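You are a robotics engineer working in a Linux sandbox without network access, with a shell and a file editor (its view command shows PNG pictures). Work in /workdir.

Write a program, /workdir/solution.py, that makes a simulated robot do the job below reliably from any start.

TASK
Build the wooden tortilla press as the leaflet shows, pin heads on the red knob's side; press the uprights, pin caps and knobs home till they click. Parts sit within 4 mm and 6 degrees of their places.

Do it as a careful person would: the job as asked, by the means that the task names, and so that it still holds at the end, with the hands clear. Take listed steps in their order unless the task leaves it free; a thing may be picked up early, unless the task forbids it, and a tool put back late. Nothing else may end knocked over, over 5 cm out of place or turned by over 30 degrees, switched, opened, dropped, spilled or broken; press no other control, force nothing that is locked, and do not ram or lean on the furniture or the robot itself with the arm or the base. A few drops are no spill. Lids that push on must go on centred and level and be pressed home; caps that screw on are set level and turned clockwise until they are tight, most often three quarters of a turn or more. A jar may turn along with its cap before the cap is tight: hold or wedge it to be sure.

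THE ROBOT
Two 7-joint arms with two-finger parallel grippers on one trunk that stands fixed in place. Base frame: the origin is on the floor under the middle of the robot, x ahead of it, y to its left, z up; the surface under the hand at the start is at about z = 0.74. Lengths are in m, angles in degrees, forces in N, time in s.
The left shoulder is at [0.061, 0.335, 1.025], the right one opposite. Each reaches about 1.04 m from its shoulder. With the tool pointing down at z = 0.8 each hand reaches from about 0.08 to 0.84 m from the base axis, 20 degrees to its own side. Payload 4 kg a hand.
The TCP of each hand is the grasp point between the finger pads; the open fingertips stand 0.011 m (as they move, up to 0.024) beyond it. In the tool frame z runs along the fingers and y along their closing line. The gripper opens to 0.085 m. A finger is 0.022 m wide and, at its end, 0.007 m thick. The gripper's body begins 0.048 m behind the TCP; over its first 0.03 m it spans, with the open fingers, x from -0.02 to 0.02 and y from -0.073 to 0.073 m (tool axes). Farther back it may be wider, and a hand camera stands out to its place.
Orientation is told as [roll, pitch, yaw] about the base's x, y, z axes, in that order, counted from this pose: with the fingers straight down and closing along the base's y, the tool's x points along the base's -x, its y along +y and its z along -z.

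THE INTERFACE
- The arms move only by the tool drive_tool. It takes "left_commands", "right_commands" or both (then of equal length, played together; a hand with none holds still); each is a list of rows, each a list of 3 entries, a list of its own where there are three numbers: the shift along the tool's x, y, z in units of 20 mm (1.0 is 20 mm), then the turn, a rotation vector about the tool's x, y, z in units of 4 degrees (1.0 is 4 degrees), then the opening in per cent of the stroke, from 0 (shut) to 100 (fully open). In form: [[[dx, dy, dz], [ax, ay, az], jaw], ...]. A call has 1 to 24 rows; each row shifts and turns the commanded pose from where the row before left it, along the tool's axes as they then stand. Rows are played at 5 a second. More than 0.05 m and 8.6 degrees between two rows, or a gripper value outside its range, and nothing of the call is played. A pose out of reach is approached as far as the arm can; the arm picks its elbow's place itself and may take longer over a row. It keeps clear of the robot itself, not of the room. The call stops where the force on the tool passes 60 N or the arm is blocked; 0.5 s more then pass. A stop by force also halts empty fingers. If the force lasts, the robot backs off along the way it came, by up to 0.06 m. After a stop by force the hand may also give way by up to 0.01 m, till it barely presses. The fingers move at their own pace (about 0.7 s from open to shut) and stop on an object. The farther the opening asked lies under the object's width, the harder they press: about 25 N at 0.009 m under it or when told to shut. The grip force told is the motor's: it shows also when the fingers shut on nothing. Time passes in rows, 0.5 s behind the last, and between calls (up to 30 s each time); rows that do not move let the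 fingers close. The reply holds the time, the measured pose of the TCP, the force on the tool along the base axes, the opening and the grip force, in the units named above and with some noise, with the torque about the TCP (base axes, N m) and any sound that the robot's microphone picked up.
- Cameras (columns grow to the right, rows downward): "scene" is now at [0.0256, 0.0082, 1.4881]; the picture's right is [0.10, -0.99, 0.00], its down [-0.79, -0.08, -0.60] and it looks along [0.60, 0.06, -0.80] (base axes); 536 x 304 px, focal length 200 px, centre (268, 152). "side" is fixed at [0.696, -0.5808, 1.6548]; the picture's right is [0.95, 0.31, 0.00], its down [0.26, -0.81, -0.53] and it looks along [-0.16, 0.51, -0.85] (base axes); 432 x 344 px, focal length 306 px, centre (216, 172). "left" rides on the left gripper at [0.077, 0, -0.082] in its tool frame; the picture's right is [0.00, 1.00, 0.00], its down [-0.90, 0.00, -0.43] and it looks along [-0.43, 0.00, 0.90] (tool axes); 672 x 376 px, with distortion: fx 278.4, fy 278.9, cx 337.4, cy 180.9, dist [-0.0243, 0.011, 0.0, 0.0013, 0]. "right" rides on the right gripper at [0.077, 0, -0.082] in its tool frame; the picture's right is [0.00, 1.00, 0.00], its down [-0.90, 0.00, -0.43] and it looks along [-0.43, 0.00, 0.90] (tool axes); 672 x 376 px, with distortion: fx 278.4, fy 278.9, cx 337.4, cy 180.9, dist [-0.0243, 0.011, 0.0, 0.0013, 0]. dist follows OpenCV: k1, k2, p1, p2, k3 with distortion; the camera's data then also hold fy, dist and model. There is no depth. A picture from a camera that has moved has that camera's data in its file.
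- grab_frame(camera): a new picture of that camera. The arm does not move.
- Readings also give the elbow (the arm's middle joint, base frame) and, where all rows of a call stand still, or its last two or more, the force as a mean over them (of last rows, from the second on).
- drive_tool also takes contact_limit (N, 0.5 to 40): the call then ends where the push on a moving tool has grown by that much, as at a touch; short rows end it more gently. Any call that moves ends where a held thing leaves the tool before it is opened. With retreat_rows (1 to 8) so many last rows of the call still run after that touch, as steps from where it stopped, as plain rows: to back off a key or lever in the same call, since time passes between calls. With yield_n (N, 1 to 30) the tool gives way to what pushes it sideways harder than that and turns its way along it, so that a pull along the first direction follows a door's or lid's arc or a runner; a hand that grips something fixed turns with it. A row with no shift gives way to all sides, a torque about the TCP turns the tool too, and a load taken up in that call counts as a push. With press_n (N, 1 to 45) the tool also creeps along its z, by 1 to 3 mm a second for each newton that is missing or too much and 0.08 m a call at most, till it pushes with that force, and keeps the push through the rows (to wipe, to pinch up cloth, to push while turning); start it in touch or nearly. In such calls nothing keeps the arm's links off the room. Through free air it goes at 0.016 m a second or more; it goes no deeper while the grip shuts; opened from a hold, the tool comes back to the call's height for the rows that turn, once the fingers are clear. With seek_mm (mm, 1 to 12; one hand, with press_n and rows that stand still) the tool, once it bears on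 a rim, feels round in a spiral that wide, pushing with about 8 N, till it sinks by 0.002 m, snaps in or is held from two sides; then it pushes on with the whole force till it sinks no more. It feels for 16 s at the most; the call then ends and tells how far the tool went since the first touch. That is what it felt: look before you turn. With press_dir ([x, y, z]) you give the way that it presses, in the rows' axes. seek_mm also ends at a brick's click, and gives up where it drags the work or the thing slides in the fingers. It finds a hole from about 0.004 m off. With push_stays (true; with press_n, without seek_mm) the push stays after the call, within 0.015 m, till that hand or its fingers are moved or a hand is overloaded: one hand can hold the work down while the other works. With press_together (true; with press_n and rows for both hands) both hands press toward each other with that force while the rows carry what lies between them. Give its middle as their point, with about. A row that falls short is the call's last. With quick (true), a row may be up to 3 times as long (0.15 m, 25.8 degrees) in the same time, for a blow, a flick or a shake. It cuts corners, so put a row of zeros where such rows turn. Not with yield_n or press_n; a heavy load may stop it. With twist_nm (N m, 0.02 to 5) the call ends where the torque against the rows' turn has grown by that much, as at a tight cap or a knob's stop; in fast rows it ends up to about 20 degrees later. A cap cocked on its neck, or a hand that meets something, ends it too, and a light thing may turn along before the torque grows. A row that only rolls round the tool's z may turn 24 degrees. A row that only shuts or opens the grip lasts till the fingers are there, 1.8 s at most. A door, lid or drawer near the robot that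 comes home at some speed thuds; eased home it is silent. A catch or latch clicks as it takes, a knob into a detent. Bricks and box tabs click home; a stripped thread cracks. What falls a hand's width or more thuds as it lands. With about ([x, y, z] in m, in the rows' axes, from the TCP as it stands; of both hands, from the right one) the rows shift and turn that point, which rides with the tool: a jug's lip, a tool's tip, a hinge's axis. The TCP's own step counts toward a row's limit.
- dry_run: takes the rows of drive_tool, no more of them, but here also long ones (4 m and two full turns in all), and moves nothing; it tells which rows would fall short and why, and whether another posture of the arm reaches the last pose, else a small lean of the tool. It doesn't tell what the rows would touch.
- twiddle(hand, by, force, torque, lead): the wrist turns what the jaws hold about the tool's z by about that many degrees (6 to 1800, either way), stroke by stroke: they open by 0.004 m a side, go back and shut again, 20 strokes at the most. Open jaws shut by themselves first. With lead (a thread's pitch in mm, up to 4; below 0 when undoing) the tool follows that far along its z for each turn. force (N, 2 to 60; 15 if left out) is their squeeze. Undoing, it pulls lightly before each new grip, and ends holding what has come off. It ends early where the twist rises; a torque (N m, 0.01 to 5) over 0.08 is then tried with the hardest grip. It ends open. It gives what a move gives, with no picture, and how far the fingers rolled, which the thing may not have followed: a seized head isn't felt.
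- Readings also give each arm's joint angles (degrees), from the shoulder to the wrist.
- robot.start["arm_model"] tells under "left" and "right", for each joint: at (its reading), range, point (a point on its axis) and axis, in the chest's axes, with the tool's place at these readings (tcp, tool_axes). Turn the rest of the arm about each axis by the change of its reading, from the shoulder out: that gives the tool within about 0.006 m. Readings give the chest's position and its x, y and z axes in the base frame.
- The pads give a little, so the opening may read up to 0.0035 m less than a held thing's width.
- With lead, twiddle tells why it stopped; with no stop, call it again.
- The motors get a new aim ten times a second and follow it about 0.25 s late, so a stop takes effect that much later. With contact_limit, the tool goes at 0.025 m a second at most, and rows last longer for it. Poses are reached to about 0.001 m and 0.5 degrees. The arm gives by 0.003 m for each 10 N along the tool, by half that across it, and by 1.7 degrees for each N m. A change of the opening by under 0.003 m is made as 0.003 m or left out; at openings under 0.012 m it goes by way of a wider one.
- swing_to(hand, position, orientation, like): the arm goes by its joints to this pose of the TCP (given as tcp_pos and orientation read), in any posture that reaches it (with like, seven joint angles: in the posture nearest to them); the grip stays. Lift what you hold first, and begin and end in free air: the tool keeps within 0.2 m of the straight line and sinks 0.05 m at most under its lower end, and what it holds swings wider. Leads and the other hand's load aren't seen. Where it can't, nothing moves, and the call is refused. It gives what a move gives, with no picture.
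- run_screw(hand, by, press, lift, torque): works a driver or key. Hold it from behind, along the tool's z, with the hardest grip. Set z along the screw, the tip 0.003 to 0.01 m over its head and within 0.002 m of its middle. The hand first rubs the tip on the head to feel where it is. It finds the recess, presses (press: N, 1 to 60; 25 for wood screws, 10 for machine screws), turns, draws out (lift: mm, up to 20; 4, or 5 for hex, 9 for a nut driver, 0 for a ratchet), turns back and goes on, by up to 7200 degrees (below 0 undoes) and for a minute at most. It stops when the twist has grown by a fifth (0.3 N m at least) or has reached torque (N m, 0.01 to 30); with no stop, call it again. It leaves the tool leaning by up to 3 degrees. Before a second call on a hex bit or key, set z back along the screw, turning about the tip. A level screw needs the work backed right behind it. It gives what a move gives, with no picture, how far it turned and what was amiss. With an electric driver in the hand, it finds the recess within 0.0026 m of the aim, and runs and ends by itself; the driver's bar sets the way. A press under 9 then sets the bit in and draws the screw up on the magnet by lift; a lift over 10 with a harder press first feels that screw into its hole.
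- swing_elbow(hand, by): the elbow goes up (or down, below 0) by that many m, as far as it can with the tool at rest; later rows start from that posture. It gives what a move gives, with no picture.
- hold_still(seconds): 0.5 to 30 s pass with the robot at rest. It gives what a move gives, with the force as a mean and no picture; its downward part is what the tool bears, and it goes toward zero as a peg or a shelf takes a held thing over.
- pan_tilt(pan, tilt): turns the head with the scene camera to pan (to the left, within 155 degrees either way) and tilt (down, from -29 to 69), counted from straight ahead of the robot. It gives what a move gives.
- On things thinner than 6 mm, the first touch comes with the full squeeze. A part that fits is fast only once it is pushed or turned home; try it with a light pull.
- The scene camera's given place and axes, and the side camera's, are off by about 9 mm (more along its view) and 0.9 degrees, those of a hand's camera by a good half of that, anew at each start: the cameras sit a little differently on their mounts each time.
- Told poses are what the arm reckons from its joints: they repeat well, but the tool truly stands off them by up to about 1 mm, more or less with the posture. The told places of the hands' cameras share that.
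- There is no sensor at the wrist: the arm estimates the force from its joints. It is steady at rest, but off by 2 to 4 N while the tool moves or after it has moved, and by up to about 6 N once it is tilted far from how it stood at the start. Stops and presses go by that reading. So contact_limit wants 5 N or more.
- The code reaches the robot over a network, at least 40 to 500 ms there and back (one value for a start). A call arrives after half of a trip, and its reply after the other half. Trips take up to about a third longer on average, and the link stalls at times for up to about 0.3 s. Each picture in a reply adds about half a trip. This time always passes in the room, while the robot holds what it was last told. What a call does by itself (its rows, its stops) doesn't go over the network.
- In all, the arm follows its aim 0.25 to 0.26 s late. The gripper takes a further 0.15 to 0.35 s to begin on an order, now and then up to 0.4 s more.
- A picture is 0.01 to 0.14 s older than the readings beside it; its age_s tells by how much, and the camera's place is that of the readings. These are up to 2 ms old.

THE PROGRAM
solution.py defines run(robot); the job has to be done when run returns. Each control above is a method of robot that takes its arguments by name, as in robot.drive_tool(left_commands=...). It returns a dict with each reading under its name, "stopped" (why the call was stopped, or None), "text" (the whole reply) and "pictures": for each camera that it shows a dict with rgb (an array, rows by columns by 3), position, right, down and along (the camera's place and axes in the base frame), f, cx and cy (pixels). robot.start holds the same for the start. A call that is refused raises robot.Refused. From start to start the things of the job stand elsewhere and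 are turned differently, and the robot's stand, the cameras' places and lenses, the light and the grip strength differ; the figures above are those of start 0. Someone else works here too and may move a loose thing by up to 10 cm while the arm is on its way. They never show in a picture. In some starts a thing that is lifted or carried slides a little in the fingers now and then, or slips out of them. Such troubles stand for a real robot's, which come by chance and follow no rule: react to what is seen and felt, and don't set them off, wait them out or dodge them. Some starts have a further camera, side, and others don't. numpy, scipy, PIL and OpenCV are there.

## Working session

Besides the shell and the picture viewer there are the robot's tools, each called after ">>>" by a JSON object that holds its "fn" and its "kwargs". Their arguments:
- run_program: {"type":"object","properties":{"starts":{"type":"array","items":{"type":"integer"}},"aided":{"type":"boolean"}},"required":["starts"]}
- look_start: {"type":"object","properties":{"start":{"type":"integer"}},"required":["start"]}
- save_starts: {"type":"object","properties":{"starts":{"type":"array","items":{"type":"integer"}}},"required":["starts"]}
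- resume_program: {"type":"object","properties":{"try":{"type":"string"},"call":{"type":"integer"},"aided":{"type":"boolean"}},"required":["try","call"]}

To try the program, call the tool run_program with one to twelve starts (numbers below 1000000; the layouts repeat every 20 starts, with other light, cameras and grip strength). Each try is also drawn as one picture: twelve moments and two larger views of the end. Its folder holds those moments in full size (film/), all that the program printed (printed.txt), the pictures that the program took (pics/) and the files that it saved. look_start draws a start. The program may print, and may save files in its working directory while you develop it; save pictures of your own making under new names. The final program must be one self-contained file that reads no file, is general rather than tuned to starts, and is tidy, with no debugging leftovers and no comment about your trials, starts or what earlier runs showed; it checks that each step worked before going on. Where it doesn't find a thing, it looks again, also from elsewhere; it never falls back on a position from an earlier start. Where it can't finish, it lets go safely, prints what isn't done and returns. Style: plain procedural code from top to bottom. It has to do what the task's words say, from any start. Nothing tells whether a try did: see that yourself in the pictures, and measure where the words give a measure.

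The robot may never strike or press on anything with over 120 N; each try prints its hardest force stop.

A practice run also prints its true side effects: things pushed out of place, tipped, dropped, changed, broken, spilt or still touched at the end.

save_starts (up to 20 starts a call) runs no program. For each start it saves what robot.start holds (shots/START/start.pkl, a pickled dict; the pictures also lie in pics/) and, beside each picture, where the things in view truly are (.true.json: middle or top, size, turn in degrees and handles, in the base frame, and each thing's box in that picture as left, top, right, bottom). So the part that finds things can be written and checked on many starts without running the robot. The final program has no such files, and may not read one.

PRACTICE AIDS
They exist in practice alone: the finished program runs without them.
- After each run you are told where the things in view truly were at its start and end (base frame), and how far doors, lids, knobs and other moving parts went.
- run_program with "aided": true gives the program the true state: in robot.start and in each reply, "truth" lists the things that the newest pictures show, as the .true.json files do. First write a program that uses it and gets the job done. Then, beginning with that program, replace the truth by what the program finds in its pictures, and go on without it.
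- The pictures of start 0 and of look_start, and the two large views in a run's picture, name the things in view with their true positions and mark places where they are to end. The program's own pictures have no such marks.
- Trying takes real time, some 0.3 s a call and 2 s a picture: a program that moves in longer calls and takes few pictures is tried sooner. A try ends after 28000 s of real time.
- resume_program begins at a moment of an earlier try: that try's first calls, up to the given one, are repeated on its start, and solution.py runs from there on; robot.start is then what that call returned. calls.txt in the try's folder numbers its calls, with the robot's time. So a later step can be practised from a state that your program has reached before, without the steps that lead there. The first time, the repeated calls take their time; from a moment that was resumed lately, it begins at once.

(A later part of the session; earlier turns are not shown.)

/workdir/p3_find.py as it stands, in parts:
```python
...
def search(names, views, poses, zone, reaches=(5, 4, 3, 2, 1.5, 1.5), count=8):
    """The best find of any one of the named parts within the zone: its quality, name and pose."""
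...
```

```bash
cd /workdir && cat p5_b_see.py && cat ed.py && cat dbg.py && cat build.sh final.py
```

```text
# ---------------------------------------------------------------- keeping track of things

SURVEY = {"left": ((0.55, 0.40), (0.64, 0.14), (0.45, 0.22)), "right": ((0.46, -0.08), (0.66, -0.14), (0.54, -0.36))}
OVERHEAD = frame(np.array([[0, -1, 0], [-1, 0, 0], [0, 0, -1.0]]).T)
WHOLE_TABLE = np.array([SEARCH_CORNER, SEARCH_CORNER + SEARCH_SIZE])
SMALL_PARTS = (["cheek 1", "cheek 2", "post 1", "post 2"], ["long pin", "short pin"], ["cap 1", "cap 2"],
               ["red knob"], ["green knob"])
SEEN = 0.45     # the least quality of a fit that is believed
ON_TABLE = freedom((0.003, 0.003, 0.0003), (0, 0, 4))
ON_BASE = freedom((0.003, 0.003, 0.0007), (0, 0, 1.5))
FINE = freedom((0.001, 0.001, 0.0005), (0, 0, 0.3))
SEATED = freedom((0.002, 0.002, 0.001), (0.3, 0.3, 1.5))


def middle_of(name):
    return carry(PARTS[name], shape(name)["middle"])


def steadied(name, pose):
    """The pose of a loose part, let down on what it lies on, where it nearly is so: exactly level, or for a round
    part on its side, tipped till it lies lowest."""
    up, middle = np.abs(pose[2, :3]).argmax(), carry(pose, shape(name)["middle"])
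    level = abs(pose[2, up]) > (0.99 if kind(name) in ROUND and name not in PIN_SHAFT else 0.999)
    if name in BUILT or name in ("lever", "leaflet") or not (level or lies_round(name, pose)):
        return pose
    top = heights({n: p for n, p in PARTS.items() if name not in FLOORED and n != name and middle_of(n)[2] < middle[2]})
    if lies_round(name, pose):
        tips = np.radians(np.arange(-6, 6.1, 0.25))[:, None] * unit(np.cross(EZ, pose[:3, 2]))
        tries = np.array([twisted(pose, np.append(np.zeros(3), tip), middle) for tip in tips])
        sinks = headroom(cv2.erode(top, np.ones((5, 5))), tries, part_cloud(name))
        pose, sink = tries[sinks.argmax()], sinks.max()
    else:
        pose = twisted(pose, np.append(np.zeros(3), np.cross(pose[:3, up] / pose[2, up], EZ)), middle)
        sink = carry(pose, shape(name)["corners"])[:, 2].min() - height_at(top, middle)
    return moved(pose, -sink * EZ) if abs(sink) < 0.004 else pose


def note(name, pose):
    PARTS.update(with_riders(name, pose))
    if name in BUILT:
        BUILT[name] = inv(PARTS["base"]) @ pose


def confirm(name, views, starts=None, free=None, least=SEEN):
    """Corrects the part's pose from the views; tells whether it is there at all."""
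    quality, pose = refit(name, views, world(), starts or [PARTS[name]], free)
    least *= 0.75 if name in PIN_SHAFT else 1   # steel shows its edges faintly
    dbg("confirm", name, quality, (np.array(apart(PARTS[name], pose)) * (1000, 1)).round(1))
    if quality > least:
        note(name, pose if free is not None else steadied(name, pose))
    return quality > least


def confirm_hinged(name, views):
    """Corrects the pose of the plate or the lever, which can swing a little to the sides about their hinges."""
    hinge, middle = shift(0, SLOT_Y * (name == "plate"), 0), PARTS["base"] @ HINGED[name]
    swings = [(PARTS[name], yaw) for yaw in (0, -1.3, 1.3)] + [(middle, yaw) for yaw in (-5.2, -3.9, -2.6, 0, 2.6, 3.9, 5.2)]
    starts = [pose @ hinge @ turn(EZ, yaw) @ inv(hinge) for pose, yaw in swings if name == "lever" or abs(yaw) < 3]
    confirm(name, views, starts, freedom((0.001, 0.0004, 0.0003), (0, 0, 0.6), PARTS["base"][:3, :3]), 0.35)


def survey(offset):
    """Pictures of the whole table from above."""
    views = []
    for hand in [hand for hand in HANDS if hand not in HELD]:
        park(OTHER[hand])
        set_jaws(hand, STROKE)
        for x, y in SURVEY[hand]:
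            if go(hand, [shift(x + offset, y - offset, TABLE["z"] + 0.41) @ OVERHEAD @ inv(MOUNT[hand])]):
                views.append(snap(hand))
    return views


def collect(names, views, zone, least, **options):
    """Finds as many of the named parts as the views show well enough."""
    names = [name for name in names if name not in world()]
    while names:
        quality, name, pose = search(names, views, world(), zone, **options)
        if quality < least:
            break
        dbg("found", name, quality)
        note(name, steadied(name, pose))
        names.remove(name)
        if name in ("base", "block", "lever"):
            confirm(name, views, look_alikes(name, pose), least=least)


def work_zone():
    """The table without the end where other people's things lie."""
    zone = WHOLE_TABLE.copy()
    if "board" in PARTS:
        zone[1, 1] = PARTS["board"][1, 3] + 0.22
    return zone


def find_large(views):
    """Finds the base and the block, by one camera at a time, since the two may not agree yet."""
    for least in (0.5, 0.2):
        for own in filter(None, ([view for view in views if view["hand"] == hand] for hand in HANDS[::-1])):
            for name in ("base", "block"):
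                collect([name], own, WHOLE_TABLE, least, reaches=(16, 10, 6, 4, 3, 2), count=2)
    need("base" in PARTS, "the base isn't found")


def find_rest(views):
    for name in ("board", "plate", "lever"):
        collect([name], views, work_zone(), 0.25, count=3)
    for names in SMALL_PARTS:
        collect(names, views, work_zone(), 0.35)


def find_leaflet(views):
    """It stands behind the base, in the way of the arms."""
    zone = PARTS["base"][:2, 3] + np.array([(0.15, -0.25), (0.55, 0.25)])
    collect(["leaflet"], views, zone, 0.01, reaches=(14, 12, 10, 8, 6, 4, 3, 2), count=4)


def calibrate(views):
    """Corrects the cameras' seats on the hands together with the poses of the base and the block."""
    names = [name for name in ("base", "block") if name in PARTS]
    for reaches in [(24, 20, 16, 13, 8, 5, 3), (13, 13, 6, 4, 3, 2), (3, 2, 2, 1.5, 1.5, 1.5)]:
        groups = [([name], freedom((0.004, 0.004, 0), (0, 0, 1))) for name in names]
        PARTS.update(fit(views, PARTS, groups, reaches, freedom((0.004,) * 3, (0.6,) * 3))[0])


def get_bearings(offset):
    """Surveys the table, calibrates both cameras on the base and finds every part."""
    views = survey(offset)
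    PARTS.clear()
    find_table(views)
    find_large(views)
    calibrate(views)
    find_leaflet(views)
    find_rest(views)
    near = []
    for hand in HANDS[::-1]:
        park(OTHER[hand])
        side = ARM[hand]["side"]
        for x, y in ((0.8, 0), (0.1, -0.8 * side), (-0.3, 0.2 * side), (0.4, 0.6 * side)):
            near += filter(None, [look(hand, middle_of("base"), 0.25, unit(np.array([x, y, -1.0])))])
    calibrate(views + near)
    for name in [name for name in PARTS if name not in ("base", "block")]:
        del PARTS[name]
    for name in list(PARTS):
        confirm(name, views + near, look_alikes(name, PARTS[name]))
    find_leaflet(views + near)
    find_rest(views)
    need(all(refit("base", [view], PARTS, [PARTS["base"]], freedom((0.001,) * 3, (0, 0, 0.3)))[0] > SEEN for view in near),
         "the base isn't where it was")


def forget(name):
    if name in PARTS:
        LOST[name] = PARTS.pop(name)
    BUILT.pop(name, None)


def close_ups(name, spot):
    """Pictures of the spot from all round, from as near as suits the part."""
    distance = 0.16 + 0.6 * shape(name)["size"].max()
    hand = min(HANDS, key=lambda h: np.linalg.norm(spot - ARM[h]["shoulder"]))
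    park(OTHER[hand])
    set_jaws(hand, STROKE)
    return list(filter(None, (look(hand, spot, distance, unit(np.array([x, y, -1.0])))
                              for x, y in ((0.9, 0), (0, 0.9), (-0.7, 0), (0, -0.9)))))


def suspects(name, views, hints):
    """Places where the part may be: hints that suit the views, spots of its colour, and where it last was."""
    maps, top = [evidence(view, shape(name)["colour"], PARTS) for view in views], heights(PARTS)
    fits = sorted((judge(name, pose, views, maps, PARTS, (5, 4, 3, 2, 1.5), likely=True) for pose in hints), key=lambda f: -f[0])
    spots = [carry(pose, shape(name)["middle"]) for quality, _, pose in fits if quality > SEEN]
    spots += [np.append(middle, height_at(top, middle) + 0.012) for middle, _ in patches(views, maps, work_zone())[:4]]
    return spots + [carry(pose, shape(name)["middle"]) for pose in hints[:1]]


def likely_poses(name):
    """Where a missing part may be: come down from its last known pose or still in it, in its place on the base,
    or in the socket block, where a pin may lean."""
    last = [LOST[name]] if name in LOST else []
    poses = [moved(pose, -max(headroom(heights(PARTS), pose[None], part_cloud(name))[0], 0) * EZ) for pose in last] + last
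    if name in HINGED:
        poses.append(PARTS["base"] @ HINGED[name])
    if name in PIN_SHAFT:
        pivot, pins = shift(0, 0, 0.012 - PIN_SHAFT[name]), [PARTS[other] for other in PIN_SHAFT if other in PARTS]
        empty = [seat for seat in seats(name, PARTS) if all(np.linalg.norm((pin - seat)[:2, 3]) > 0.02 for pin in pins)]
        poses += [seat @ pivot @ turn(np.append(axis, 0), 6) @ inv(pivot) for seat in empty for axis in circle(1, 8)]
    return poses + seats(name, PARTS)


def hunt(names, views):
    """Looks closely at each place where a missing one of these parts may be, till none is missing."""
    missing, visited = [name for name in names if name not in PARTS], []
    hints = {name: likely_poses(name) for name in missing}
    for spot in [spot for name in missing for spot in suspects(name, views, hints[name])]:
        if missing and all(np.linalg.norm(spot - other) > 0.035 for other in visited):
            visited.append(spot)
            near = close_ups(missing[0], spot)
            while missing and len(near) > 1:
                quality, name, pose = max((make_out(name, near, PARTS, spot, hints[name]) for name in missing), key=lambda f: f[0])
                if quality < (SEEN if name in HINGED else 0.5):
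                    break
                note(name, steadied(name, pose))
                missing.remove(name)
                dbg("hunted", name, quality, truth_of(name))


def find_base(views):
    """Finds the base again, with all that is built on it: where it was, by its colour, or near where it was."""
    last = PARTS["base"]
    if not confirm("base", views, least=0.62):
        others = {name: pose for name, pose in PARTS.items() if name not in with_riders("base", last)}
        pose = search(["base"], views, others, work_zone(), reaches=(16, 10, 6, 4, 3, 2), count=3)[2]
        near = [last] + [last @ shift(x, y, 0) @ turn(EZ, yaw) for x, y in circle(0.018, 6) for yaw in (-5, 5)]
        need(confirm("base", views, near + look_alikes("base", last if pose is None else pose), least=0.42), "the base isn't found")


def take_stock(offset):
    """Looks over the whole table again and searches for all that isn't where it was; with a full hand, only for the base."""
    views, were = survey(offset), dict(PARTS)
    find_base(views)
    for name in set(HINGED) & set(HOME):
        confirm_hinged(name, views)
    if HELD:
        return
    for name in [name for name in PARTS if name not in ("base", "leaflet") and name not in BUILT]:
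        if not confirm(name, views, least=0.6 if name in PIN_SHAFT else 0.42):
            forget(name)
    find_large(views)
    for name in [name for name in BUILT if name not in HOME]:
        near = close_ups(name, middle_of(name))
        confirm("base", near, free=ON_BASE)
        if not confirm(name, near, [PARTS[name], were[name]], SEATED):
            forget(name)
    collect(["board"], views, work_zone(), 0.25, count=3)
    for names in (["plate"], ["lever"], *SMALL_PARTS):
        hunt(names, views)
def sub(f,a,b,n=1):
    s=open(f).read(); assert s.count(a)>=1,(f,a); assert n==0 or s.count(a)==1,("many",f,a); open(f,'w').write(s.replace(a,b))
def between(f,a,b,new):
    s=open(f).read(); i=s.index(a); j=s.index(b,i) if b else len(s); open(f,'w').write(s[:i]+new+s[j:])


import pickle as _pk, time as _time
_snap0, _act0 = snap, act
_LOGF = open("log.txt", "a")
np.set_printoptions(precision=4, suppress=True, linewidth=200)
_LOG = {"n": 0, "calls": 0, "tag": ""}
def dbg(*a):
    print("[%d %.0fs/%.0f]" % (_LOG["calls"], NOW.get("clock", 0), _time.process_time()), *[np.round(x, 4) if isinstance(x, (np.ndarray, float)) else x for x in a], file=_LOGF, flush=True)
def act(control, **arguments):
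    _LOG["calls"] += 1
    try:
        r = _act0(control, **arguments)
    except Exception as e:
        dbg("REFUSED", control, str(e)[:200]); raise
    extra = [l for l in r["text"].split("\n") if not l.startswith(("left_", "right_", "clock", "chest", "head pan", "stops so far", "left joints", "right joints", "truth"))]
    if control != "grab_frame" and (extra or control == "swing_to"): dbg("  ", control, {k: v for k, v in arguments.items() if "commands" not in k and k not in ("like", "position", "orientation", "press_dir")}, extra)
    return r
_dry0 = passes_dry_run
def passes_dry_run(hand, path):
    _LOG["calls"] += 1
    ok = _dry0(hand, path)
    if not ok: dbg("dry run failed", hand, path[-1][:3, 3])
    return ok
def snap(hand):
    v = _snap0(hand)
    pic = dict(NOW["pictures"][hand]); pic["rgb"] = cv2.imencode(".png", np.asarray(pic["rgb"]))[1]
    _pk.dump(dict(pic=pic, hand=hand, r={k: x for k, x in NOW.items() if k not in ("pictures", "robot", "text", "arm_model")}, parts=dict(PARTS), held=dict(HELD), built=dict(BUILT), mount=dict(MOUNT), table=dict(TABLE), call=_LOG["calls"]),
             open("v%03d_%s%s.pkl" % (_LOG["n"], hand, _LOG["tag"]), "wb"))
    v["id"] = _LOG["n"]; _LOG["n"] += 1
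    return v
_NAMES={'tortilla press base':'base','press plate':'plate','press lever':'lever','hinge cheek':'cheek','lever post':'post','long pin':'long pin','short pin':'short pin','pin cap':'cap','small red knob':'red knob','large green knob':'green knob','socket block':'block','parts board':'board','leaflet':'leaflet'}
def truth_poses(things):
    P={}
    for t in things:
        if t['name'] not in _NAMES: continue
        k=_NAMES[t['name']]; n=k
        if k in('cheek','post','cap'): n=k+(' 2' if k+' 1' in P else ' 1')
        R=turn(EZ,t['yaw'])
        if k in('cheek','post') and t['tilt']>45: R=R@turn(EY,90)
        P[n]=frame(at=t['centre'])@R@frame(at=-MODELS[k]['middle'])
    return P

def truth_err(tag=""):
    if "truth" not in NOW: return
    out=[]
    for t in NOW["truth"]:
        k=_NAMES.get(t["name"])
        W=world(); c=[(np.linalg.norm(carry(W[n],shape(n)["middle"])-t["centre"]),n) for n in W if kind(n)==k]
        if c:
            n=min(c)[1]; out.append("%s %s"%(n,((carry(W[n],shape(n)["middle"])-t["centre"])*1000).round(1)))
    dbg("est-truth",tag,"; ".join(out))
def F(h): return np.round(NOW[h+"_force"],1)
def lean_of(p): return round(float(np.degrees(np.arccos(np.clip(-p[2,2],-1,1)))))
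def grip_change(here,grip,pose):
    a=inv(here)@pose; d=a@inv(grip)
    return ((d[:3,3])*1000).round(1), np.degrees(rotvec(d[:3,:3])).round(1)
def truth_of(n):
    if n is None or "truth" not in NOW: return ""
    W=world(); m=carry(W[n],shape(n)["middle"])
    c=[t for t in NOW["truth"] if _NAMES.get(t["name"])==kind(n)]
    if not c: return n+" unseen"
    t=min(c,key=lambda t:np.linalg.norm(m-t["centre"]))
    return "%s err %s tilt %d/%d"%(n,((m-t["centre"])*1000).round(1),np.degrees(np.arccos(np.clip(W[n][2,2],-1,1))),t["tilt"])
def checkpoint(tag,**more):
    _pk.dump(dict(LOST=LOST,HOME=HOME,PARTS=PARTS,HELD=HELD,BUILT=BUILT,TABLE=TABLE,MOUNT=MOUNT,GREEN=GREEN,ARM=ARM,NOW={k:v for k,v in NOW.items() if k.endswith((" jaw"," grasp"," lifted"," origin"))},calls=_LOG["calls"],n=_LOG["n"],more=more),open("ck%04d.pkl"%_LOG["calls"],"wb")); dbg("CHECKPOINT",tag)
def restore(robot):
    import base64; d=_pk.loads(base64.b64decode(_CK))
    NOW.update(robot.start,robot=robot)
    for k in "PARTS HELD BUILT TABLE MOUNT GREEN ARM NOW".split(): globals()[k].update(d[k])
    HOME.extend(d["HOME"]); LOST.update(d.get("LOST",{}))
    _LOG["calls"]=d["calls"]; _LOG["n"]=d["n"]; return d["more"]
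def rel(job,hand,name=None):
    p=inv(goal_of(job))@world()[name or HELD[hand][0]]
    return "%s %s"%((p[:3,3]*1000).round(1),np.degrees(rotvec(p[:3,:3])).round(1) if kind(name or HELD[hand][0]) in("plate","lever") else np.degrees(p[:2,2]).round(1))
def dev_start(robot, steps):
    if "_CK" in globals(): steps += restore(robot)["steps"]
    if "_MORE" in globals(): del steps[len(HOME) + _MORE:]
    return "start"
#!/bin/bash
# dev build: parts + dbg + given main [+ checkpoint file]
cat p1_geom.py p2_fit.py p3_find.py p4_arm.py p5_*.py dbg.py ${1:-main.py} > solution.py
if [ -n "$2" ]; then echo "_CK='$(base64 -w0 $2)'" >> solution.py; fi
python3 -c "import ast;ast.parse(open('solution.py').read())" && wc -l solution.py
import re,ast,glob
src=''.join(open(f).read() for f in ['p1_geom.py','p2_fit.py','p3_find.py','p4_arm.py']+sorted(glob.glob('p5_*.py')))
out=[l for l in src.split('\n') if not l.strip().startswith(('dbg(','checkpoint('))]
src='\n'.join(out); ast.parse(src); assert 'dbg' not in src and 'truth' not in src
open('final_solution.py','w').write(src); print(len(out),'lines; longest',max(map(len,out)))
```

```bash
cd /workdir && grep -h -A0 -E "squeeze|eased|heard|TROUBLE" runs/036_start200/log.txt | cut -c1-220 | head -70; echo; grep -h -E "squeeze|eased" runs/036_start20[1-4]/log.txt | cut -c1-220 | head -60
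```

```text
[123 264s/55]    drive_tool {'press_n': 36} ['heard: snap']
--
[168 359s/60]    drive_tool {'press_n': 36} ['heard: snap']
--
[331 646s/76] squeeze 14 (array([ 0.1, 11.4,  6.1]), array([ 0.9, -6.9,  0. ]), array([0.6649, 0.0814, 0.8143])) (array([ -3.4, -15.4,   4.1]), array([-0.9,  6.9, -0. ]), array([ 0.6707, -0.079 ,  0.8018]))
[332 648s/76] squeeze 22 (array([-3.8, 20.8,  8.8]), array([  3.2, -16.4,   1.9]), array([0.6683, 0.0789, 0.8166])) (array([ -0.3, -19.8,   2.3]), array([-3.4, 13.6,  0.8]), array([ 0.6697, -0.0746,  0.802 ]))
[333 651s/76] squeeze 29 (array([-3.4, 23.8,  4.3]), array([  4. , -24.5,   5.2]), array([0.669 , 0.0731, 0.8166])) (array([ -2. , -28. ,   3.3]), array([-4.8, 21.4,  0.7]), array([ 0.6701, -0.0747,  0.8021]))
[334 654s/76] squeeze 36 (array([-3. , 28.6,  8.2]), array([  5.4, -34.7,   6.2]), array([0.6722, 0.0654, 0.8207])) (array([ -0.5, -35.2,   3. ]), array([-7.5, 28.7,  1.1]), array([ 0.6702, -0.0739,  0.8023]))
[335 656s/76] squeeze 42 (array([-6.6, 36.3, 11.3]), array([  7.5, -45.4,   9.1]), array([0.6731, 0.0621, 0.8236])) (array([ -0.9, -41.1,   5.8]), array([-9.8, 35.3,  1.3]), array([ 0.6703, -0.0737,  0.8025]))
[336 659s/76] squeeze 46 (array([ 0.1, -7.7,  1.5]), array([  7.9, -54.3,  13.6]), array([0.6671, 0.0163, 0.8286])) (array([-4.4,  6. ,  1.1]), array([-12.6,  41. ,   3. ]), array([ 0.649 , -0.0264,  0.8057]))
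[337 664s/76] squeeze 46 (array([-3.7, 16.1,  2.8]), array([ 11.7, -85.2,  13.2]), array([0.6762, 0.006 , 0.8237])) (array([  2.2, -18.6,   0.8]), array([-17.1,  70.2,   2.3]), array([ 0.6589, -0.0187,  0.8028]))
--
[338 664s/76] TROUBLE the rows must be a list of 1 to 24 entries Traceback (most recent call last):
--
    squeeze(hand, -goal_of(job)[:3, 2])
--
  File "solution.py", line 2344, in squeeze
--
[368 719s/85] TROUBLE the cap 1 isn't where it was 
--
[524 1016s/116]    drive_tool {} ['heard: snap']
[524 1016s/116] squeeze 14 (array([-6.7, 11.3,  3.1]), array([ 2.2, -6.6,  0. ]), array([0.6174, 0.1352, 0.8052])) (array([  1.4, -12.7,   4.9]), array([-2.2,  6.6, -0. ]), array([ 0.6609, -0.0126,  0.8024]))
[525 1019s/116] eased (array([-1.3,  1.3,  0.9]), array([0.6169, 0.1358, 0.8054])) (array([ 0.3, -3.9,  3.4]), array([ 0.6603, -0.0124,  0.8024]))
--
[605 1164s/123]    drive_tool {'press_n': 36} ['heard: snap']
--
[645 1231s/126]    drive_tool {'press_n': 36} ['heard: snap']
--
[701 1335s/133]    drive_tool {'press_n': 36} ['heard: snap']
--
[747 1416s/138] TROUBLE the lever isn't fully in its place 
--
[967 1792s/169]    drive_tool {} ['heard: snap']
[967 1792s/169] squeeze 14 (array([-8. , 12.9,  2. ]), array([ 2.2, -6.7,  0. ]), array([0.4133, 0.0412, 0.8474])) (array([  1.6, -13. ,   4.4]), array([-2.2,  6.7, -0. ]), array([ 0.4483, -0.0702,  0.835 ]))
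[968 1794s/169] eased (array([-4.5,  0.9, -0.9]), array([0.4133, 0.0416, 0.8477])) (array([0.1, 0.2, 3.7]), array([ 0.448 , -0.0704,  0.8344]))
--
[1013 1869s/173]    drive_tool {'press_n': 36} ['heard: snap']

[445 679s/94] squeeze 14 (array([-6.3, 16.8,  3.1]), array([ 0.8, -6.9, -0. ]), array([0.4805, 0.1727, 0.8015])) (array([ -2.9, -13.4,   2.1]), array([-0.8,  6.9,  0. ]), array([0.4914, 0.0187, 0.8062]))
[446 681s/94] eased (array([-2.3,  3.9,  0.7]), array([0.4805, 0.1731, 0.8008])) (array([-0.7, -3.5, -1.1]), array([0.4914, 0.0186, 0.806 ]))
[764 1124s/126] squeeze 14 (array([-3.9,  9.6,  0. ]), array([ 0.8, -7. , -0. ]), array([0.6984, 0.1859, 0.8417])) (array([-0.6, -9.4, -0.4]), array([-0.8,  7. ,  0. ]), array([0.7099, 0.0572, 0.8425]))
[765 1126s/126] squeeze 22 (array([-4.8, 15.7,  0.9]), array([  0.5, -13.7,   0. ]), array([0.6984, 0.1855, 0.842 ])) (array([ -2. , -17.7,   0.4]), array([-2.1, 14.2,  0.2]), array([0.7099, 0.0583, 0.8424]))
[766 1128s/126] eased (array([-2.7,  2.6, -0.8]), array([0.6978, 0.1858, 0.8423])) (array([ 2.1, -1.4, -1. ]), array([0.7085, 0.0579, 0.8425]))
[401 573s/78] squeeze 14 (array([ 1.8, 11.5,  0. ]), array([-0.4, -7. ,  0. ]), array([0.7195, 0.002 , 0.804 ])) (array([ -5.8, -13.2,   4.2]), array([ 0.4,  7. , -0. ]), array([ 0.7092, -0.1534,  0.8018]))
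[402 575s/78] eased (array([ 2.7,  3.7, -0.4]), array([0.7191, 0.0019, 0.8051])) (array([-2.1, -5.8,  1.5]), array([ 0.7086, -0.154 ,  0.8013]))
[761 1042s/120] squeeze 14 (array([ 1.4, 15.2,  2.3]), array([-0.4, -7. ,  0. ]), array([ 0.4992, -0.003 ,  0.844 ])) (array([ -4. , -15.4,   2.2]), array([ 0.4,  7. , -0. ]), array([ 0.4923, -0.1299,  0.8414]))
[762 1044s/120] eased (array([ 3.3,  4.8, -1. ]), array([ 0.4989, -0.0028,  0.8443])) (array([-1.3, -4.5,  1.1]), array([ 0.4919, -0.13  ,  0.841 ]))
[459 824s/127] squeeze 14 (array([ 0.5, 15.8,  0.8]), array([-1.1, -6.9, -0. ]), array([0.4086, 0.0394, 0.8013])) (array([ -5.6, -15.1,   3.4]), array([1.1, 6.9, 0. ]), array([ 0.3789, -0.0967,  0.8061]))
[460 827s/127] eased (array([ 0.3,  4. , -0.6]), array([0.4087, 0.0395, 0.8013])) (array([-1.5, -5.3,  0.1]), array([ 0.3788, -0.097 ,  0.806 ]))
[776 1348s/164] squeeze 14 (array([-1.7, 13.3,  2.2]), array([-1.1, -6.9, -0. ]), array([ 0.6222, -0.0076,  0.8413])) (array([ -5.6, -13.5,  -0.2]), array([1.1, 6.9, 0. ]), array([ 0.6032, -0.1355,  0.8412]))
[777 1350s/164] eased (array([-0.1,  3.9, -0.4]), array([ 0.6211, -0.0078,  0.8413])) (array([-2.1, -3.6, -1.7]), array([ 0.6028, -0.1362,  0.8417]))
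[356 525s/80] squeeze 14 (array([-0.1, 11.6, -0.3]), array([-2.7, -6.5,  0. ]), array([0.6838, 0.0505, 0.8107])) (array([ -7.8, -10.8,   0.8]), array([ 2.7,  6.5, -0. ]), array([ 0.6273, -0.0937,  0.8009]))
[357 527s/80] eased (array([-2.9,  4.5, -0.6]), array([0.6837, 0.0501, 0.8101])) (array([-0.9, -2.6, -1.2]), array([ 0.6264, -0.094 ,  0.8008]))
[690 986s/121] squeeze 14 (array([ 0. , 18.9, -0.9]), array([-2.7, -6.5,  0. ]), array([0.4806, 0.125 , 0.8398])) (array([ -9.4, -19.3,   0.7]), array([ 2.7,  6.5, -0. ]), array([0.4318, 0.0017, 0.8391]))
[691 988s/121] eased (array([-2.9,  7.2, -3.1]), array([0.4806, 0.1249, 0.8398])) (array([-2.9, -4.9, -0.1]), array([0.4316, 0.0012, 0.839 ]))
```

```bash
cd /workdir && cat p1_geom.py | sed -n 1,247p
```

```text
"""Builds the wooden tortilla press in the order of its leaflet.

Every part has a small model of convex solids. Colour finds the parts in the hand cameras'
pictures, the models' edges place them exactly, and a height map of the table tells which
grasps and paths are free. Poses are 4 x 4 matrices in the base frame; lengths are in m.
"""
import cv2
import numpy as np
from scipy.spatial import ConvexHull
from scipy.spatial.transform import Rotation

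HANDS = ("left", "right")
OTHER = {"left": "right", "right": "left"}
EX, EY, EZ = np.eye(3)
STROKE = 0.085
TOOL_DOWN = np.diag([-1.0, 1.0, -1.0])


# ---------------------------------------------------------------- poses

def unit(v):
    return v / np.maximum(np.linalg.norm(v, axis=-1, keepdims=True), 1e-12)


def frame(rotation=None, at=(0, 0, 0)):
    pose = np.eye(4)
    pose[:3, 3] = at
    if rotation is not None:
        pose[:3, :3] = rotation
    return pose


def shift(x, y, z):
    return frame(at=(x, y, z))


def turn(axis, degrees):
    return frame(Rotation.from_rotvec(np.radians(degrees) * unit(np.asarray(axis, float))).as_matrix())


def moved(pose, by):
    return frame(at=by) @ pose


def inv(pose):
    return np.linalg.inv(pose)


def carry(pose, points):
    return points @ pose[:3, :3].T + pose[:3, 3]


def rotvec(rotation):
    return Rotation.from_matrix(rotation).as_rotvec()


def apart(a, b):
    """Distance (m) and angle (degrees) between two poses."""
    return np.linalg.norm(a[:3, 3] - b[:3, 3]), np.degrees(np.linalg.norm(rotvec(a[:3, :3].T @ b[:3, :3])))


def twisted(pose, twist, about):
    rotation = Rotation.from_rotvec(twist[3:]).as_matrix()
    return frame(rotation, about + twist[:3] - rotation @ about) @ pose


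# ---------------------------------------------------------------- shapes

def box(x, y, z):
    return np.array([[a, b, c] for a in x for b in y for c in z], float)


def circle(radius, count=24):
    angles = np.arange(count) * 2 * np.pi / count
    return radius * np.column_stack([np.cos(angles), np.sin(angles)])


def lathe(*profile):
    """Points of a body turned about z, from (radius, z) pairs."""
    return np.vstack([np.column_stack([circle(r), np.full(24, z)]) for r, z in profile])


def slab(half, outline):
    """Points of an outline in (y, z), drawn out along x."""
    return np.array([[x, y, z] for x in (-half, half) for y, z in outline])


def solid(points):
    hull = ConvexHull(points)
    edges = []
    for i, neighbours in enumerate(hull.neighbors):
        for k, j in enumerate(neighbours):
            if j > i and hull.equations[i, :3] @ hull.equations[j, :3] < 0.9999:
                a, b = points[np.delete(hull.simplices[i], k)]
                edges.append([a, b, hull.equations[i, :3], hull.equations[j, :3]])
    corners = points[hull.vertices]
    middle = (corners.min(0) + corners.max(0)) / 2
    return {"planes": np.unique(np.round(hull.equations, 6), axis=0), "corners": corners, "edges": edges,
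            "faces": points[hull.simplices], "middle": middle,
            "radius": np.linalg.norm(corners - middle, axis=1).max()}


def mark(loop, normal):
    """Edges of an outline that lies in a face, such as the rim of a hole."""
    return [[a, b, normal, normal] for a, b in zip(loop, np.roll(loop, 1, axis=0))]


def slot(x, y, half=(0.0063, 0.0123)):
    return mark(np.array([[x + a * half[0], y + b * half[1], 0] for a, b in ((-1, -1), (1, -1), (1, 1), (-1, 1))]), EZ)


def bore(half, y, z):
    rim = circle(SINK_RADIUS, 16) + (y, z)
    return [e for s in (-1, 1) for e in mark(np.column_stack([np.full(16, s * half), rim]), s * EX)]


def skin(solids, spacing):
    """Points spread over the surface of the solids."""
    points = []
    for body in solids:
        for face in body["faces"]:
            a, b, c = np.roll(face, -np.argmin([np.linalg.norm(face[i - 1] - face[i - 2]) for i in range(3)]), axis=0)
            s = np.linspace(0, 1, int(max(np.linalg.norm(b - a), np.linalg.norm(c - a)) / spacing * 1.5) + 2)
            t = np.linspace(0, 1, int(np.linalg.norm(c - b) / spacing * 1.5) + 2)
            points.append((a + s[:, None, None] * (b - a + t[None, :, None] * (c - b))).reshape(-1, 3))
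    points = np.vstack(points)
    cells = np.round(points / spacing)
    order = np.argsort(-np.abs(points - points.mean(0)).sum(1))
    kept = points[order][np.unique(cells[order], axis=0, return_index=True)[1]]
    return np.vstack([kept] + [body["corners"] for body in solids])


def model(colour, bodies, marks=(), spacing=0.002):
    """A part: its solids, and sample points along every edge that a picture may show."""
    solids = [solid(points) for points in bodies]
    samples = []
    for a, b, n1, n2 in [e for body in solids for e in body["edges"]] + list(marks):
        length = np.linalg.norm(b - a)
        count = max(1, int(round(length / (spacing if length > 0.03 else 0.002))))
        samples += [[a + (b - a) * (k + 0.5) / count, (b - a) / length, n1, n2] for k in range(count)]
    at, along, n1, n2 = np.array(samples).transpose(1, 0, 2)
    bend = (n1 * n2).sum(1)
    corners = np.vstack([body["corners"] for body in solids])
    return {"colour": colour, "solids": solids, "corners": corners, "at": at, "along": along, "n1": n1, "n2": n2,
            "sharp": (bend < 0.6) | (bend > 0.99999), "middle": (corners.min(0) + corners.max(0)) / 2,
            "size": np.ptp(corners, axis=0)}


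# ---------------------------------------------------------------- the kit

SINK_RADIUS = 0.0062
TENON = 0.018
CHEEK_X, POST_X, SLOT_Y = 0.034, 0.022, 0.110
CHEEK_HOLE, POST_HOLE = 0.020, 0.060
BASE_THICK, BLOCK_THICK, BOARD_THICK = 0.032, 0.028, 0.006
PLATE_PEG = np.array([0.057, -0.0575, 0.020])
LEVER_PEG = np.array([0.0, 0.228, 0.013])
PEG_HEIGHT = 0.012
PIN_HEAD = 0.014
PIN_SHAFT = {"long pin": 0.099, "short pin": 0.075}
CAP_HEIGHT = 0.016
SOCKET_X, SOCKET_Y = (-0.085, -0.028, 0.028, 0.085), 0.07


def upright(hole):
    arch = [(-0.018, 0), (0.018, 0)] + [(y, hole + z) for y, z in circle(0.018) if z > -1e-9]
    tenon = box((-0.006, 0.006), (-0.012, 0.012), (-TENON, 0.002))
    return model("dark", [slab(0.009, arch), tenon], bore(0.009, 0, hole))


def stud(colour, height, bodies=(), marks=()):
    """A pin's head or its cap: a short cylinder with a flat, chamfered end."""
    end = (0.0095, height)
    return model(colour, [lathe((0.011, 0), (0.011, height - 0.0019), end), *bodies], [*mark(lathe(end), EZ), *marks])


def pin(shaft):
    step = 0.011 - shaft
    return stud("steel", PIN_HEAD, [lathe((0.005, 0.001), (0.005, step + 0.001), (0.004, step)),
                                    lathe((0.0036, step + 0.001), (0.0036, 0.002 - shaft), (0.002, -shaft))])


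def knob(colour, *head):
    return model(colour, [lathe((0.011, 0), (0.011, head[0][1] + 0.001)), lathe(*head)], mark(lathe((0.0043, 0)), -EZ))


def peg(at):
    return lathe((0.004, -0.001), (0.004, PEG_HEIGHT)) + at


MODELS = {
    "base": model("wood", [box((-0.09, 0.09), (-0.14, 0.14), (-BASE_THICK, 0))],
                  [e for s in (-1, 1) for e in slot(s * CHEEK_X, SLOT_Y) + slot(s * POST_X, -SLOT_Y)], 0.005),
    "plate": model("wood", [box((-0.085, 0.085), (-0.085, 0.085), (0, 0.020)),
                            box((-0.012, 0.012), (-0.070, 0.074), (0.019, 0.047)),
                            slab(0.024, [(0.0665, 0.004), (0.0665, 0.036)] + list(circle(0.016) + (SLOT_Y, CHEEK_HOLE))),
                            peg(PLATE_PEG)], bore(0.024, SLOT_Y, CHEEK_HOLE), 0.004),
    "lever": model("wood", [slab(0.012, [(0.250, -0.013), (0.250, 0.013)] + list(circle(0.013))), peg(LEVER_PEG)],
                   bore(0.012, 0, 0), 0.004),
    "cheek": upright(CHEEK_HOLE),
    "post": upright(POST_HOLE),
    "long pin": pin(PIN_SHAFT["long pin"]),
    "short pin": pin(PIN_SHAFT["short pin"]),
    "cap": stud("brass", CAP_HEIGHT, marks=mark(lathe((0.004, 0)), -EZ)),
    "red knob": knob("red", (0.0114, 0.015), (0.0138, 0.020), (0.0137, 0.022), (0.0124, 0.025), (0.0085, 0.0278)),
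    "green knob": knob("green", (0.018, 0.0175), (0.021, 0.0212), (0.021, 0.0255), (0.0197, 0.030), (0.0105, 0.0358)),
    "block": model("pale", [box((-0.115, 0.115), (-0.105, 0.105), (-BLOCK_THICK, 0))],
                   [e for x in SOCKET_X for e in slot(x, SOCKET_Y, (0.0067, 0.0127))], 0.005),
    "board": model("white", [box((-0.135, 0.135), (-0.15, 0.15), (-BOARD_THICK, 0))], (), 0.008),
    "leaflet": model("white", [slab(0.21, [(0, 0), (0.135, 0.265), (0.193, 0)])], (), 0.01),
}


def kind(name):
    return name.rstrip(" 12")


def shape(name):
    return MODELS[kind(name)]


# ---------------------------------------------------------------- the gripper

def tip_reach(opening):
    """How far the fingertips stand beyond the TCP at this opening."""
    return np.sqrt(0.0572 ** 2 - (opening / 2 - 0.0052) ** 2) - 0.0328


def finger_bodies(opening):
    half, tip, share = opening / 2, tip_reach(opening), opening / STROKE
    knuckle = (0.056 + 0.012 * share ** 0.8, -0.062 - 0.026 * share)
    links = [(half + 0.001, tip - 0.040), (half + 0.014, tip - 0.039), (half + 0.032, tip - 0.043),
             (half + 0.033, tip - 0.053), (0.006, -0.078), (0.035, -0.097)] + list(circle(0.007, 6) + knuckle)
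    one = [box((-0.011, 0.011), (half, half + 0.007), (tip - 0.0375, tip)),
           slab(0.008, [(half + 0.006, tip - 0.004), (half + 0.012, tip - 0.006), (half + 0.014, tip - 0.040),
                        (half + 0.006, tip - 0.040)]),
           slab(0.0195, links)]
    return [points * (1, side, 1) for points in one for side in (1, -1)]


HAND_BODIES = [slab(0.0195, [(-0.02, -0.047), (0.02, -0.047), (-0.042, -0.08), (0.042, -0.08), (-0.04, -0.1), (0.04, -0.1)]),
               lathe((0.039, -0.096), (0.039, -0.16)),
               lathe((0.041, -0.16), (0.046, -0.35)),
               box((-0.058, -0.03), (-0.019, 0.019), (-0.12, -0.082)),
               np.array([[x, y, z] for y in (-0.016, 0.016) for x, z in
                         ((0.066, -0.094), (0.091, -0.082), (0.102, -0.105), (0.077, -0.118), (0.036, -0.126))]),
               box((0.03, 0.088), (-0.046, 0.046), (-0.171, -0.142))]
```

```bash
cd /workdir && cat > t66.py <<'E'
import re,glob,numpy as np
rows=[]
for f in sorted(glob.glob('runs/03[0-6]_start*/log.txt')):
    L=open(f).read().split('\n'); cur=[]; snap=False
    for l in L:
        if 'heard' in l and 'snap' in l: snap=l.split()[0]
        if '] squeeze' in l:
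            a=[np.array([float(x) for x in m.split(',')]) for m in re.findall(r'array\(\[([^\]]*)\]',l)]
            cur.append((int(l.split()[3]),a,snap==l.split()[0]))
        elif cur and ('eased' in l or 'TROUBLE' in l):
            u=cur[0][1][1]/np.linalg.norm(cur[0][1][1])
            d=[round(((c[1][2]-c[1][5])-(cur[0][1][2]-cur[0][1][5]))@u*1000,1) for c in cur]
            mv=[round(max(np.linalg.norm(c[1][2]-cur[0][1][2]),np.linalg.norm(c[1][5]-cur[0][1][5]))*1000,1) for c in cur]
            if len(cur)>1: print(f.split('/')[1],cur[-1][0],cur[-1][2],[float(x) for x in d],[float(x) for x in mv])
            rows.append(len(cur)); cur=[]
print(np.bincount(rows))
E
python3 t66.py
```

```text
033_start62 46 False [0.0, 0.1, 0.3, 0.5, 0.7, 0.1] [0.0, 1.6, 2.1, 2.3, 2.8, 2.7]
033_start66 36 False [0.0, 1.3, 3.9, 10.4] [0.0, 3.0, 7.3, 15.1]
034_start82 22 True [0.0, 2.3] [0.0, 1.3]
036_start200 46 False [0.0, 7.4, 13.1, 21.9, 25.5, 119.8, 137.5] [0.0, 4.8, 9.5, 18.7, 22.9, 66.7, 76.8]
036_start201 22 True [0.0, 1.5] [0.0, 1.1]
[ 0 82  2  0  1  0  1  1]
```

```bash
cd /workdir && cat > t67.py <<'E'
import re,glob,numpy as np
for f in sorted(glob.glob('runs/03[3-6]_start*/log.txt')):
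    L=open(f).read().split('\n'); step=''; snap=''; felt=''
    for l in L:
        if 'STEP' in l: step=l.split('STEP')[1]; snap=''
        if 'heard' in l and 'snap' in l: snap='snap'
        if '] felt' in l: felt=re.search(r'\[([^\]]*)\]',l.split('felt')[1]).group(1)
        if 'pressed home' in l:
            v=[float(x) for x in re.search(r'\[([^\]]*)\]',l.split('pressed home')[1]).group(1).split()]
            if v[2]<-3 or not snap: print(f.split('/')[1],step,snap,v,'felt',felt)
E
python3 t67.py
```

```text
033_start60  5 red knob snap [0.6, -0.6, -7.7] felt -0.3 -1.4 10.3
033_start60  6 post snap [-0.1, 2.7, -11.0] felt -0.  -0.9  0.8
033_start60  7 post snap [-0.3, 0.5, -8.3] felt  0.1 -0.1  1. 
033_start60  11 green knob snap [-3.3, 2.5, -9.1] felt -0.8  0.7  1.9
033_start61  0 cheek snap [-0.7, -0.1, -3.5] felt 0.1 0.3 1.2
033_start61  1 cheek  [-1.0, -0.3, -3.1] felt -0.4  0.5  8.4
033_start61  5 red knob snap [0.0, -0.6, -5.1] felt  0.2 -0.2  4.2
033_start61  6 post snap [2.4, -0.9, -21.6] felt -0.1 -0.3  1.7
033_start61  7 post snap [-2.6, -1.2, -22.3] felt  0.4 -0.1  0.9
033_start61  11 green knob snap [2.1, -2.0, -16.1] felt -0.2  0.2  0.1
033_start62  5 red knob snap [1.1, 1.1, -6.1] felt  0.6  0.8 10.3
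033_start62  6 post snap [-0.3, 0.4, -8.5] felt  3.1 -0.3  3.7
033_start62  7 post snap [-2.2, 0.5, -9.3] felt -0.1  0.1  1.6
033_start62  11 green knob snap [-2.7, 2.1, -9.3] felt 0.3 0.8 2.4
033_start63  0 cheek snap [0.2, -1.8, -5.8] felt 0.1 0.2 2. 
033_start63  1 cheek snap [0.5, -0.3, -3.3] felt  1.5 -0.1  1.3
033_start63  5 red knob snap [-1.1, -1.0, -5.0] felt  0.4 -0.9  3.3
033_start63  6 post snap [-3.1, -0.0, -13.4] felt -0.1 -0.   1.7
033_start63  7 post snap [1.6, -0.2, -5.8] felt -0.   0.6  1.1
033_start63  11 green knob snap [-1.9, 0.6, -13.6] felt -0.1 -0.1  0.8
033_start65  0 cheek snap [-0.8, 2.3, -5.0] felt -0.6  0.4  1. 
033_start65  5 red knob snap [-0.1, -0.4, -8.7] felt -1.  -1.3  2.8
033_start65  6 post snap [2.1, 0.2, -11.7] felt  1.  -0.   0.2
033_start65  7 post snap [-3.2, 0.1, -11.0] felt  0.1 -0.3  1.1
033_start65  11 green knob snap [2.2, 1.5, -10.6] felt 0.3 0.8 0.7
033_start66  5 red knob snap [2.8, -1.9, -10.4] felt  0.2 -0.2  2.6
033_start66  6 post snap [0.6, 2.3, -15.8] felt 0.1 0.3 2.2
033_start66  7 post snap [3.5, 0.3, -6.1] felt  0.   0.1 16.2
033_start66  11 green knob snap [3.5, 1.0, -10.6] felt  0.1 -0.4  1. 
033_start68  5 red knob  [0.6, -1.2, -4.6] felt 2.1 0.4 4.5
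033_start68  6 post snap [-3.4, -0.2, -19.6] felt -0.7  0.7  2.8
033_start68  7 post snap [-4.3, -0.9, -19.2] felt -0.   0.2  3. 
033_start68  11 green knob snap [-1.3, -0.1, -22.6] felt -0.5 -0.1  0.2
033_start69  5 red knob snap [-0.4, -1.4, -8.6] felt -0.3 -1.3  2.2
033_start69  6 post snap [-0.3, 3.6, -21.1] felt  0.  -0.5  1.6
033_start69  7 post snap [-1.6, 0.2, -8.0] felt -0.4  0.2  1.7
033_start69  11 green knob snap [-2.8, 1.3, -8.7] felt -0.5  0.4  2.1
033_start70  5 red knob snap [0.4, -1.8, -6.6] felt  2.1 -0.4  3.2
033_start70  6 post snap [-0.4, 1.5, -8.7] felt -0.5  0.2  1. 
033_start70  7 post snap [-3.3, 0.7, -9.7] felt -0.3 -0.1  1.2
033_start70  11 green knob snap [-4.0, 3.4, -10.0] felt -1.8 -0.3  3. 
033_start71  0 cheek snap [0.3, 0.2, -5.0] felt -0.1 -0.2  0.8
033_start71  5 red knob snap [0.9, 0.4, -7.0] felt  0.2 -0.2  2. 
033_start71  6 post snap [-2.7, 0.5, -8.6] felt -0.2 -0.1  2.1
033_start71  7 post snap [0.6, -0.7, -16.0] felt -0.  -0.5  1.7
033_start71  11 green knob snap [-3.1, 1.6, -10.4] felt 0.1 0.7 3.1
033_start75  5 red knob snap [3.0, -0.3, -8.4] felt  0.4 -0.4  3. 
033_start75  6 post snap [1.6, -0.0, -6.9] felt  0.1 -0.5  1.7
033_start75  7 post snap [1.8, -0.1, -18.4] felt 0.  0.6 1.3
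033_start75  11 green knob snap [-3.0, 1.8, -8.6] felt -0.4  0.4  2.9
034_start67  5 red knob snap [-0.4, -0.6, -6.0] felt -0.  -0.4 11.3
034_start67  6 post snap [-0.3, 0.8, -6.8] felt  0.  -0.5 18. 
034_start67  7 post snap [-0.5, 0.6, -7.0] felt -0.1  0.   1.7
034_start67  11 green knob snap [-2.5, 1.3, -9.9] felt -0.3  0.4  2.2
034_start72  0 cheek snap [0.9, 2.5, -7.0] felt -0.6 -0.3  1.8
034_start72  5 red knob  [-0.8, 0.5, -9.8] felt -0.9  1.   0.8
034_start72  6 post snap [-0.4, 1.8, -18.7] felt -0.4 -0.4  2.7
034_start72  7 post snap [-4.4, -0.3, -21.3] felt -1.1  0.2  0.6
034_start72  11 green knob snap [-2.9, 1.1, -10.0] felt 0.1 0.1 1.7
034_start73  5 red knob  [0.7, -0.1, -5.6] felt -0.4 -0.  11.1
034_start73  6 post snap [0.3, -0.2, -25.9] felt 1.5 0.1 0.4
034_start73  7 post snap [-1.1, 0.3, -7.9] felt  0.5 -0.1  2.2
034_start73  11 green knob snap [-2.6, 0.5, -9.2] felt -0.6  0.4  1.6
034_start74  5 red knob snap [0.4, -0.0, -7.5] felt  0.3 -0.3  2.5
034_start74  6 post snap [-0.1, 1.3, -18.1] felt 0.1 0.  1.9
034_start74  7 post snap [0.6, 0.1, -19.4] felt -0.1 -0.2  1.5
034_start74  11 green knob snap [-2.6, 0.7, -14.0] felt -0.7  0.4  1.6
034_start76  5 red knob snap [0.7, -0.6, -7.3] felt  0.6 -0.8  9.2
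034_start76  6 post snap [-0.4, 1.6, -13.1] felt -0.2  0.   0.8
034_start76  7 post snap [0.2, -0.2, -17.7] felt  0.2 -0.4  1.1
034_start76  11 green knob snap [-3.3, 1.3, -9.0] felt -0.7  0.3  2.3
034_start78  5 red knob snap [-0.4, 0.0, -8.0] felt  0.1 -0.3 10.7
034_start78  6 post snap [-0.1, 2.6, -12.4] felt -0.2 -0.2  2.4
034_start78  7 post snap [-0.3, 0.4, -6.2] felt 0.2 0.3 2.8
034_start78  11 green knob snap [-2.7, 1.7, -8.7] felt -0.4  0.3  2.7
034_start80  5 red knob snap [0.9, -0.4, -6.5] felt -0.6 -0.5 10.8
034_start80  6 post snap [-0.1, 1.5, -4.4] felt -0.1 -0.1  1.8
034_start80  7 post snap [-1.3, 0.0, -4.7] felt 0.6 0.  1.6
034_start80  11 green knob snap [-2.4, 1.7, -7.1] felt 0.  0.2 1.2
034_start81  5 red knob snap [-0.7, -0.6, -5.2] felt -0.3 -0.6  3.7
034_start81  6 post snap [2.6, -0.5, -23.5] felt 0.3 0.5 0.8
034_start81  7 post snap [-3.9, -0.4, -19.5] felt -0.  -0.8  0.5
034_start81  11 green knob snap [-2.0, 0.3, -9.8] felt -0.6  0.   1.4
034_start82  5 red knob snap [0.1, 0.0, -8.1] felt 0.9 0.1 2.5
034_start82  6 post snap [2.4, 0.2, -7.2] felt  0.2 -0.3 17.5
034_start82  7 post snap [-2.8, -0.2, -22.8] felt -0.4  0.2  0.9
034_start82  11 green knob snap [-2.5, 2.0, -11.4] felt -0.6  0.2  2.5
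034_start86  5 red knob snap [2.2, -3.3, -10.8] felt  0.8 -0.3  1.8
034_start86  6 post snap [1.0, 2.4, -21.1] felt -0.3  0.6  2.6
034_start86  7 post snap [4.6, -1.6, -18.7] felt 0.1 0.3 2.5
034_start86  11 green knob snap [2.7, -0.9, -13.5] felt  0.4 -0.3  0.5
035_start79  5 red knob snap [-0.2, -0.6, -7.6] felt  0.7 -0.7  1.5
035_start79  6 post snap [1.4, -1.1, -8.6] felt -0.1 -0.6  0.4
035_start79  7 post snap [-3.7, -0.8, -9.3] felt -0.1 -0.5  2.1
035_start79  11 green knob snap [0.8, -0.5, -10.5] felt -0.3  0.2  1.6
036_start201  5 red knob snap [-0.7, -0.7, -5.3] felt -0.1 -0.6  3. 
036_start201  6 post snap [4.0, -1.5, -21.4] felt  0.3 -0.3  2.3
036_start201  7 post snap [-3.1, -1.0, -20.1] felt  0.7 -0.7  1.9
036_start201  11 green knob  [5.1, 0.4, -42.1] felt 0.8 0.5 1.2
036_start202  5 red knob snap [-3.0, -1.8, -7.5] felt -0.9 -1.1  1.7
036_start202  6 post snap [-2.2, 0.1, -8.3] felt  0.9 -0.2  2.2
036_start202  7 post snap [-2.0, -0.3, -10.5] felt -0.3 -0.7 -0.4
036_start202  11 green knob snap [-3.1, 2.6, -8.9] felt -0.5 -0.3  2.8
036_start203  0 cheek snap [0.8, -1.1, -9.5] felt -0.3 -0.1  2. 
036_start203  5 red knob  [-1.2, -2.1, -6.4] felt -0.7 -0.5 10.3
036_start203  6 post snap [0.1, -4.1, -17.9] felt  0.  -0.1  1.3
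036_start203  7 post snap [1.6, 0.2, -17.1] felt -0.1  0.1  1.2
036_start203  11 green knob snap [-0.9, -1.5, -31.0] felt -0.3  0.3  1.3
036_start204  7 post snap [-1.1, 0.6, -3.4] felt 0.1 0.5 1.2
036_start205  0 cheek snap [-0.2, 2.6, -5.1] felt 0.1 0.8 0.4
036_start205  5 red knob snap [0.6, -0.7, -9.4] felt  0.7 -0.9  2.3
036_start205  6 post snap [-0.1, 0.9, -11.1] felt  0.1 -1.2  0.5
036_start205  7 post snap [-3.2, -0.1, -12.2] felt -1.   0.2  0.7
036_start205  11 green knob snap [-2.9, 1.3, -9.9] felt -0.3  1.2  1.4
036_start206  1 cheek snap [1.4, -0.2, -3.6] felt  0.5 -0.3  1.3
036_start206  5 red knob snap [3.8, -1.8, -10.0] felt  0.2 -0.2  3.2
036_start206  6 post snap [0.2, 2.2, -11.7] felt  0.2 -0.4  2.3
036_start206  7 post snap [3.5, 0.3, -6.6] felt  0.3 -0.1  1.1
036_start206  11 green knob snap [4.9, 0.6, -10.9] felt 0.6 0.1 2.1
036_start207  5 red knob snap [0.9, 0.1, -7.4] felt  0.3  0.6 10.6
036_start207  6 post snap [-0.5, 1.4, -21.7] felt -0.3 -0.4 16.6
036_start207  7 post snap [0.6, -0.0, -17.9] felt -0.9 -0.1  1.9
036_start207  11 green knob snap [-2.1, 0.5, -8.8] felt 0.  0.1 3.5
036_start209  5 red knob snap [-0.5, -1.3, -6.1] felt  0.3 -1.5  1.8
036_start209  7 post snap [-2.5, 0.5, -6.0] felt -0.2  0.2  2.7
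036_start209  11 green knob snap [-3.1, 1.7, -5.3] felt -0.1  0.4  2.8
036_start210  5 red knob snap [1.6, -0.6, -7.2] felt  1.1 -0.4  1.9
036_start210  6 post snap [-1.4, 1.6, -21.1] felt -1.4  0.1  1.1
036_start210  7 post snap [-2.6, 0.4, -20.5] felt -0.8 -0.2  1.1
036_start210  11 green knob snap [-2.3, 2.4, -8.8] felt -0.4  0.4  3. 
036_start211  0 cheek snap [1.0, 0.0, -9.6] felt -0.2 -0.4  0.7
```

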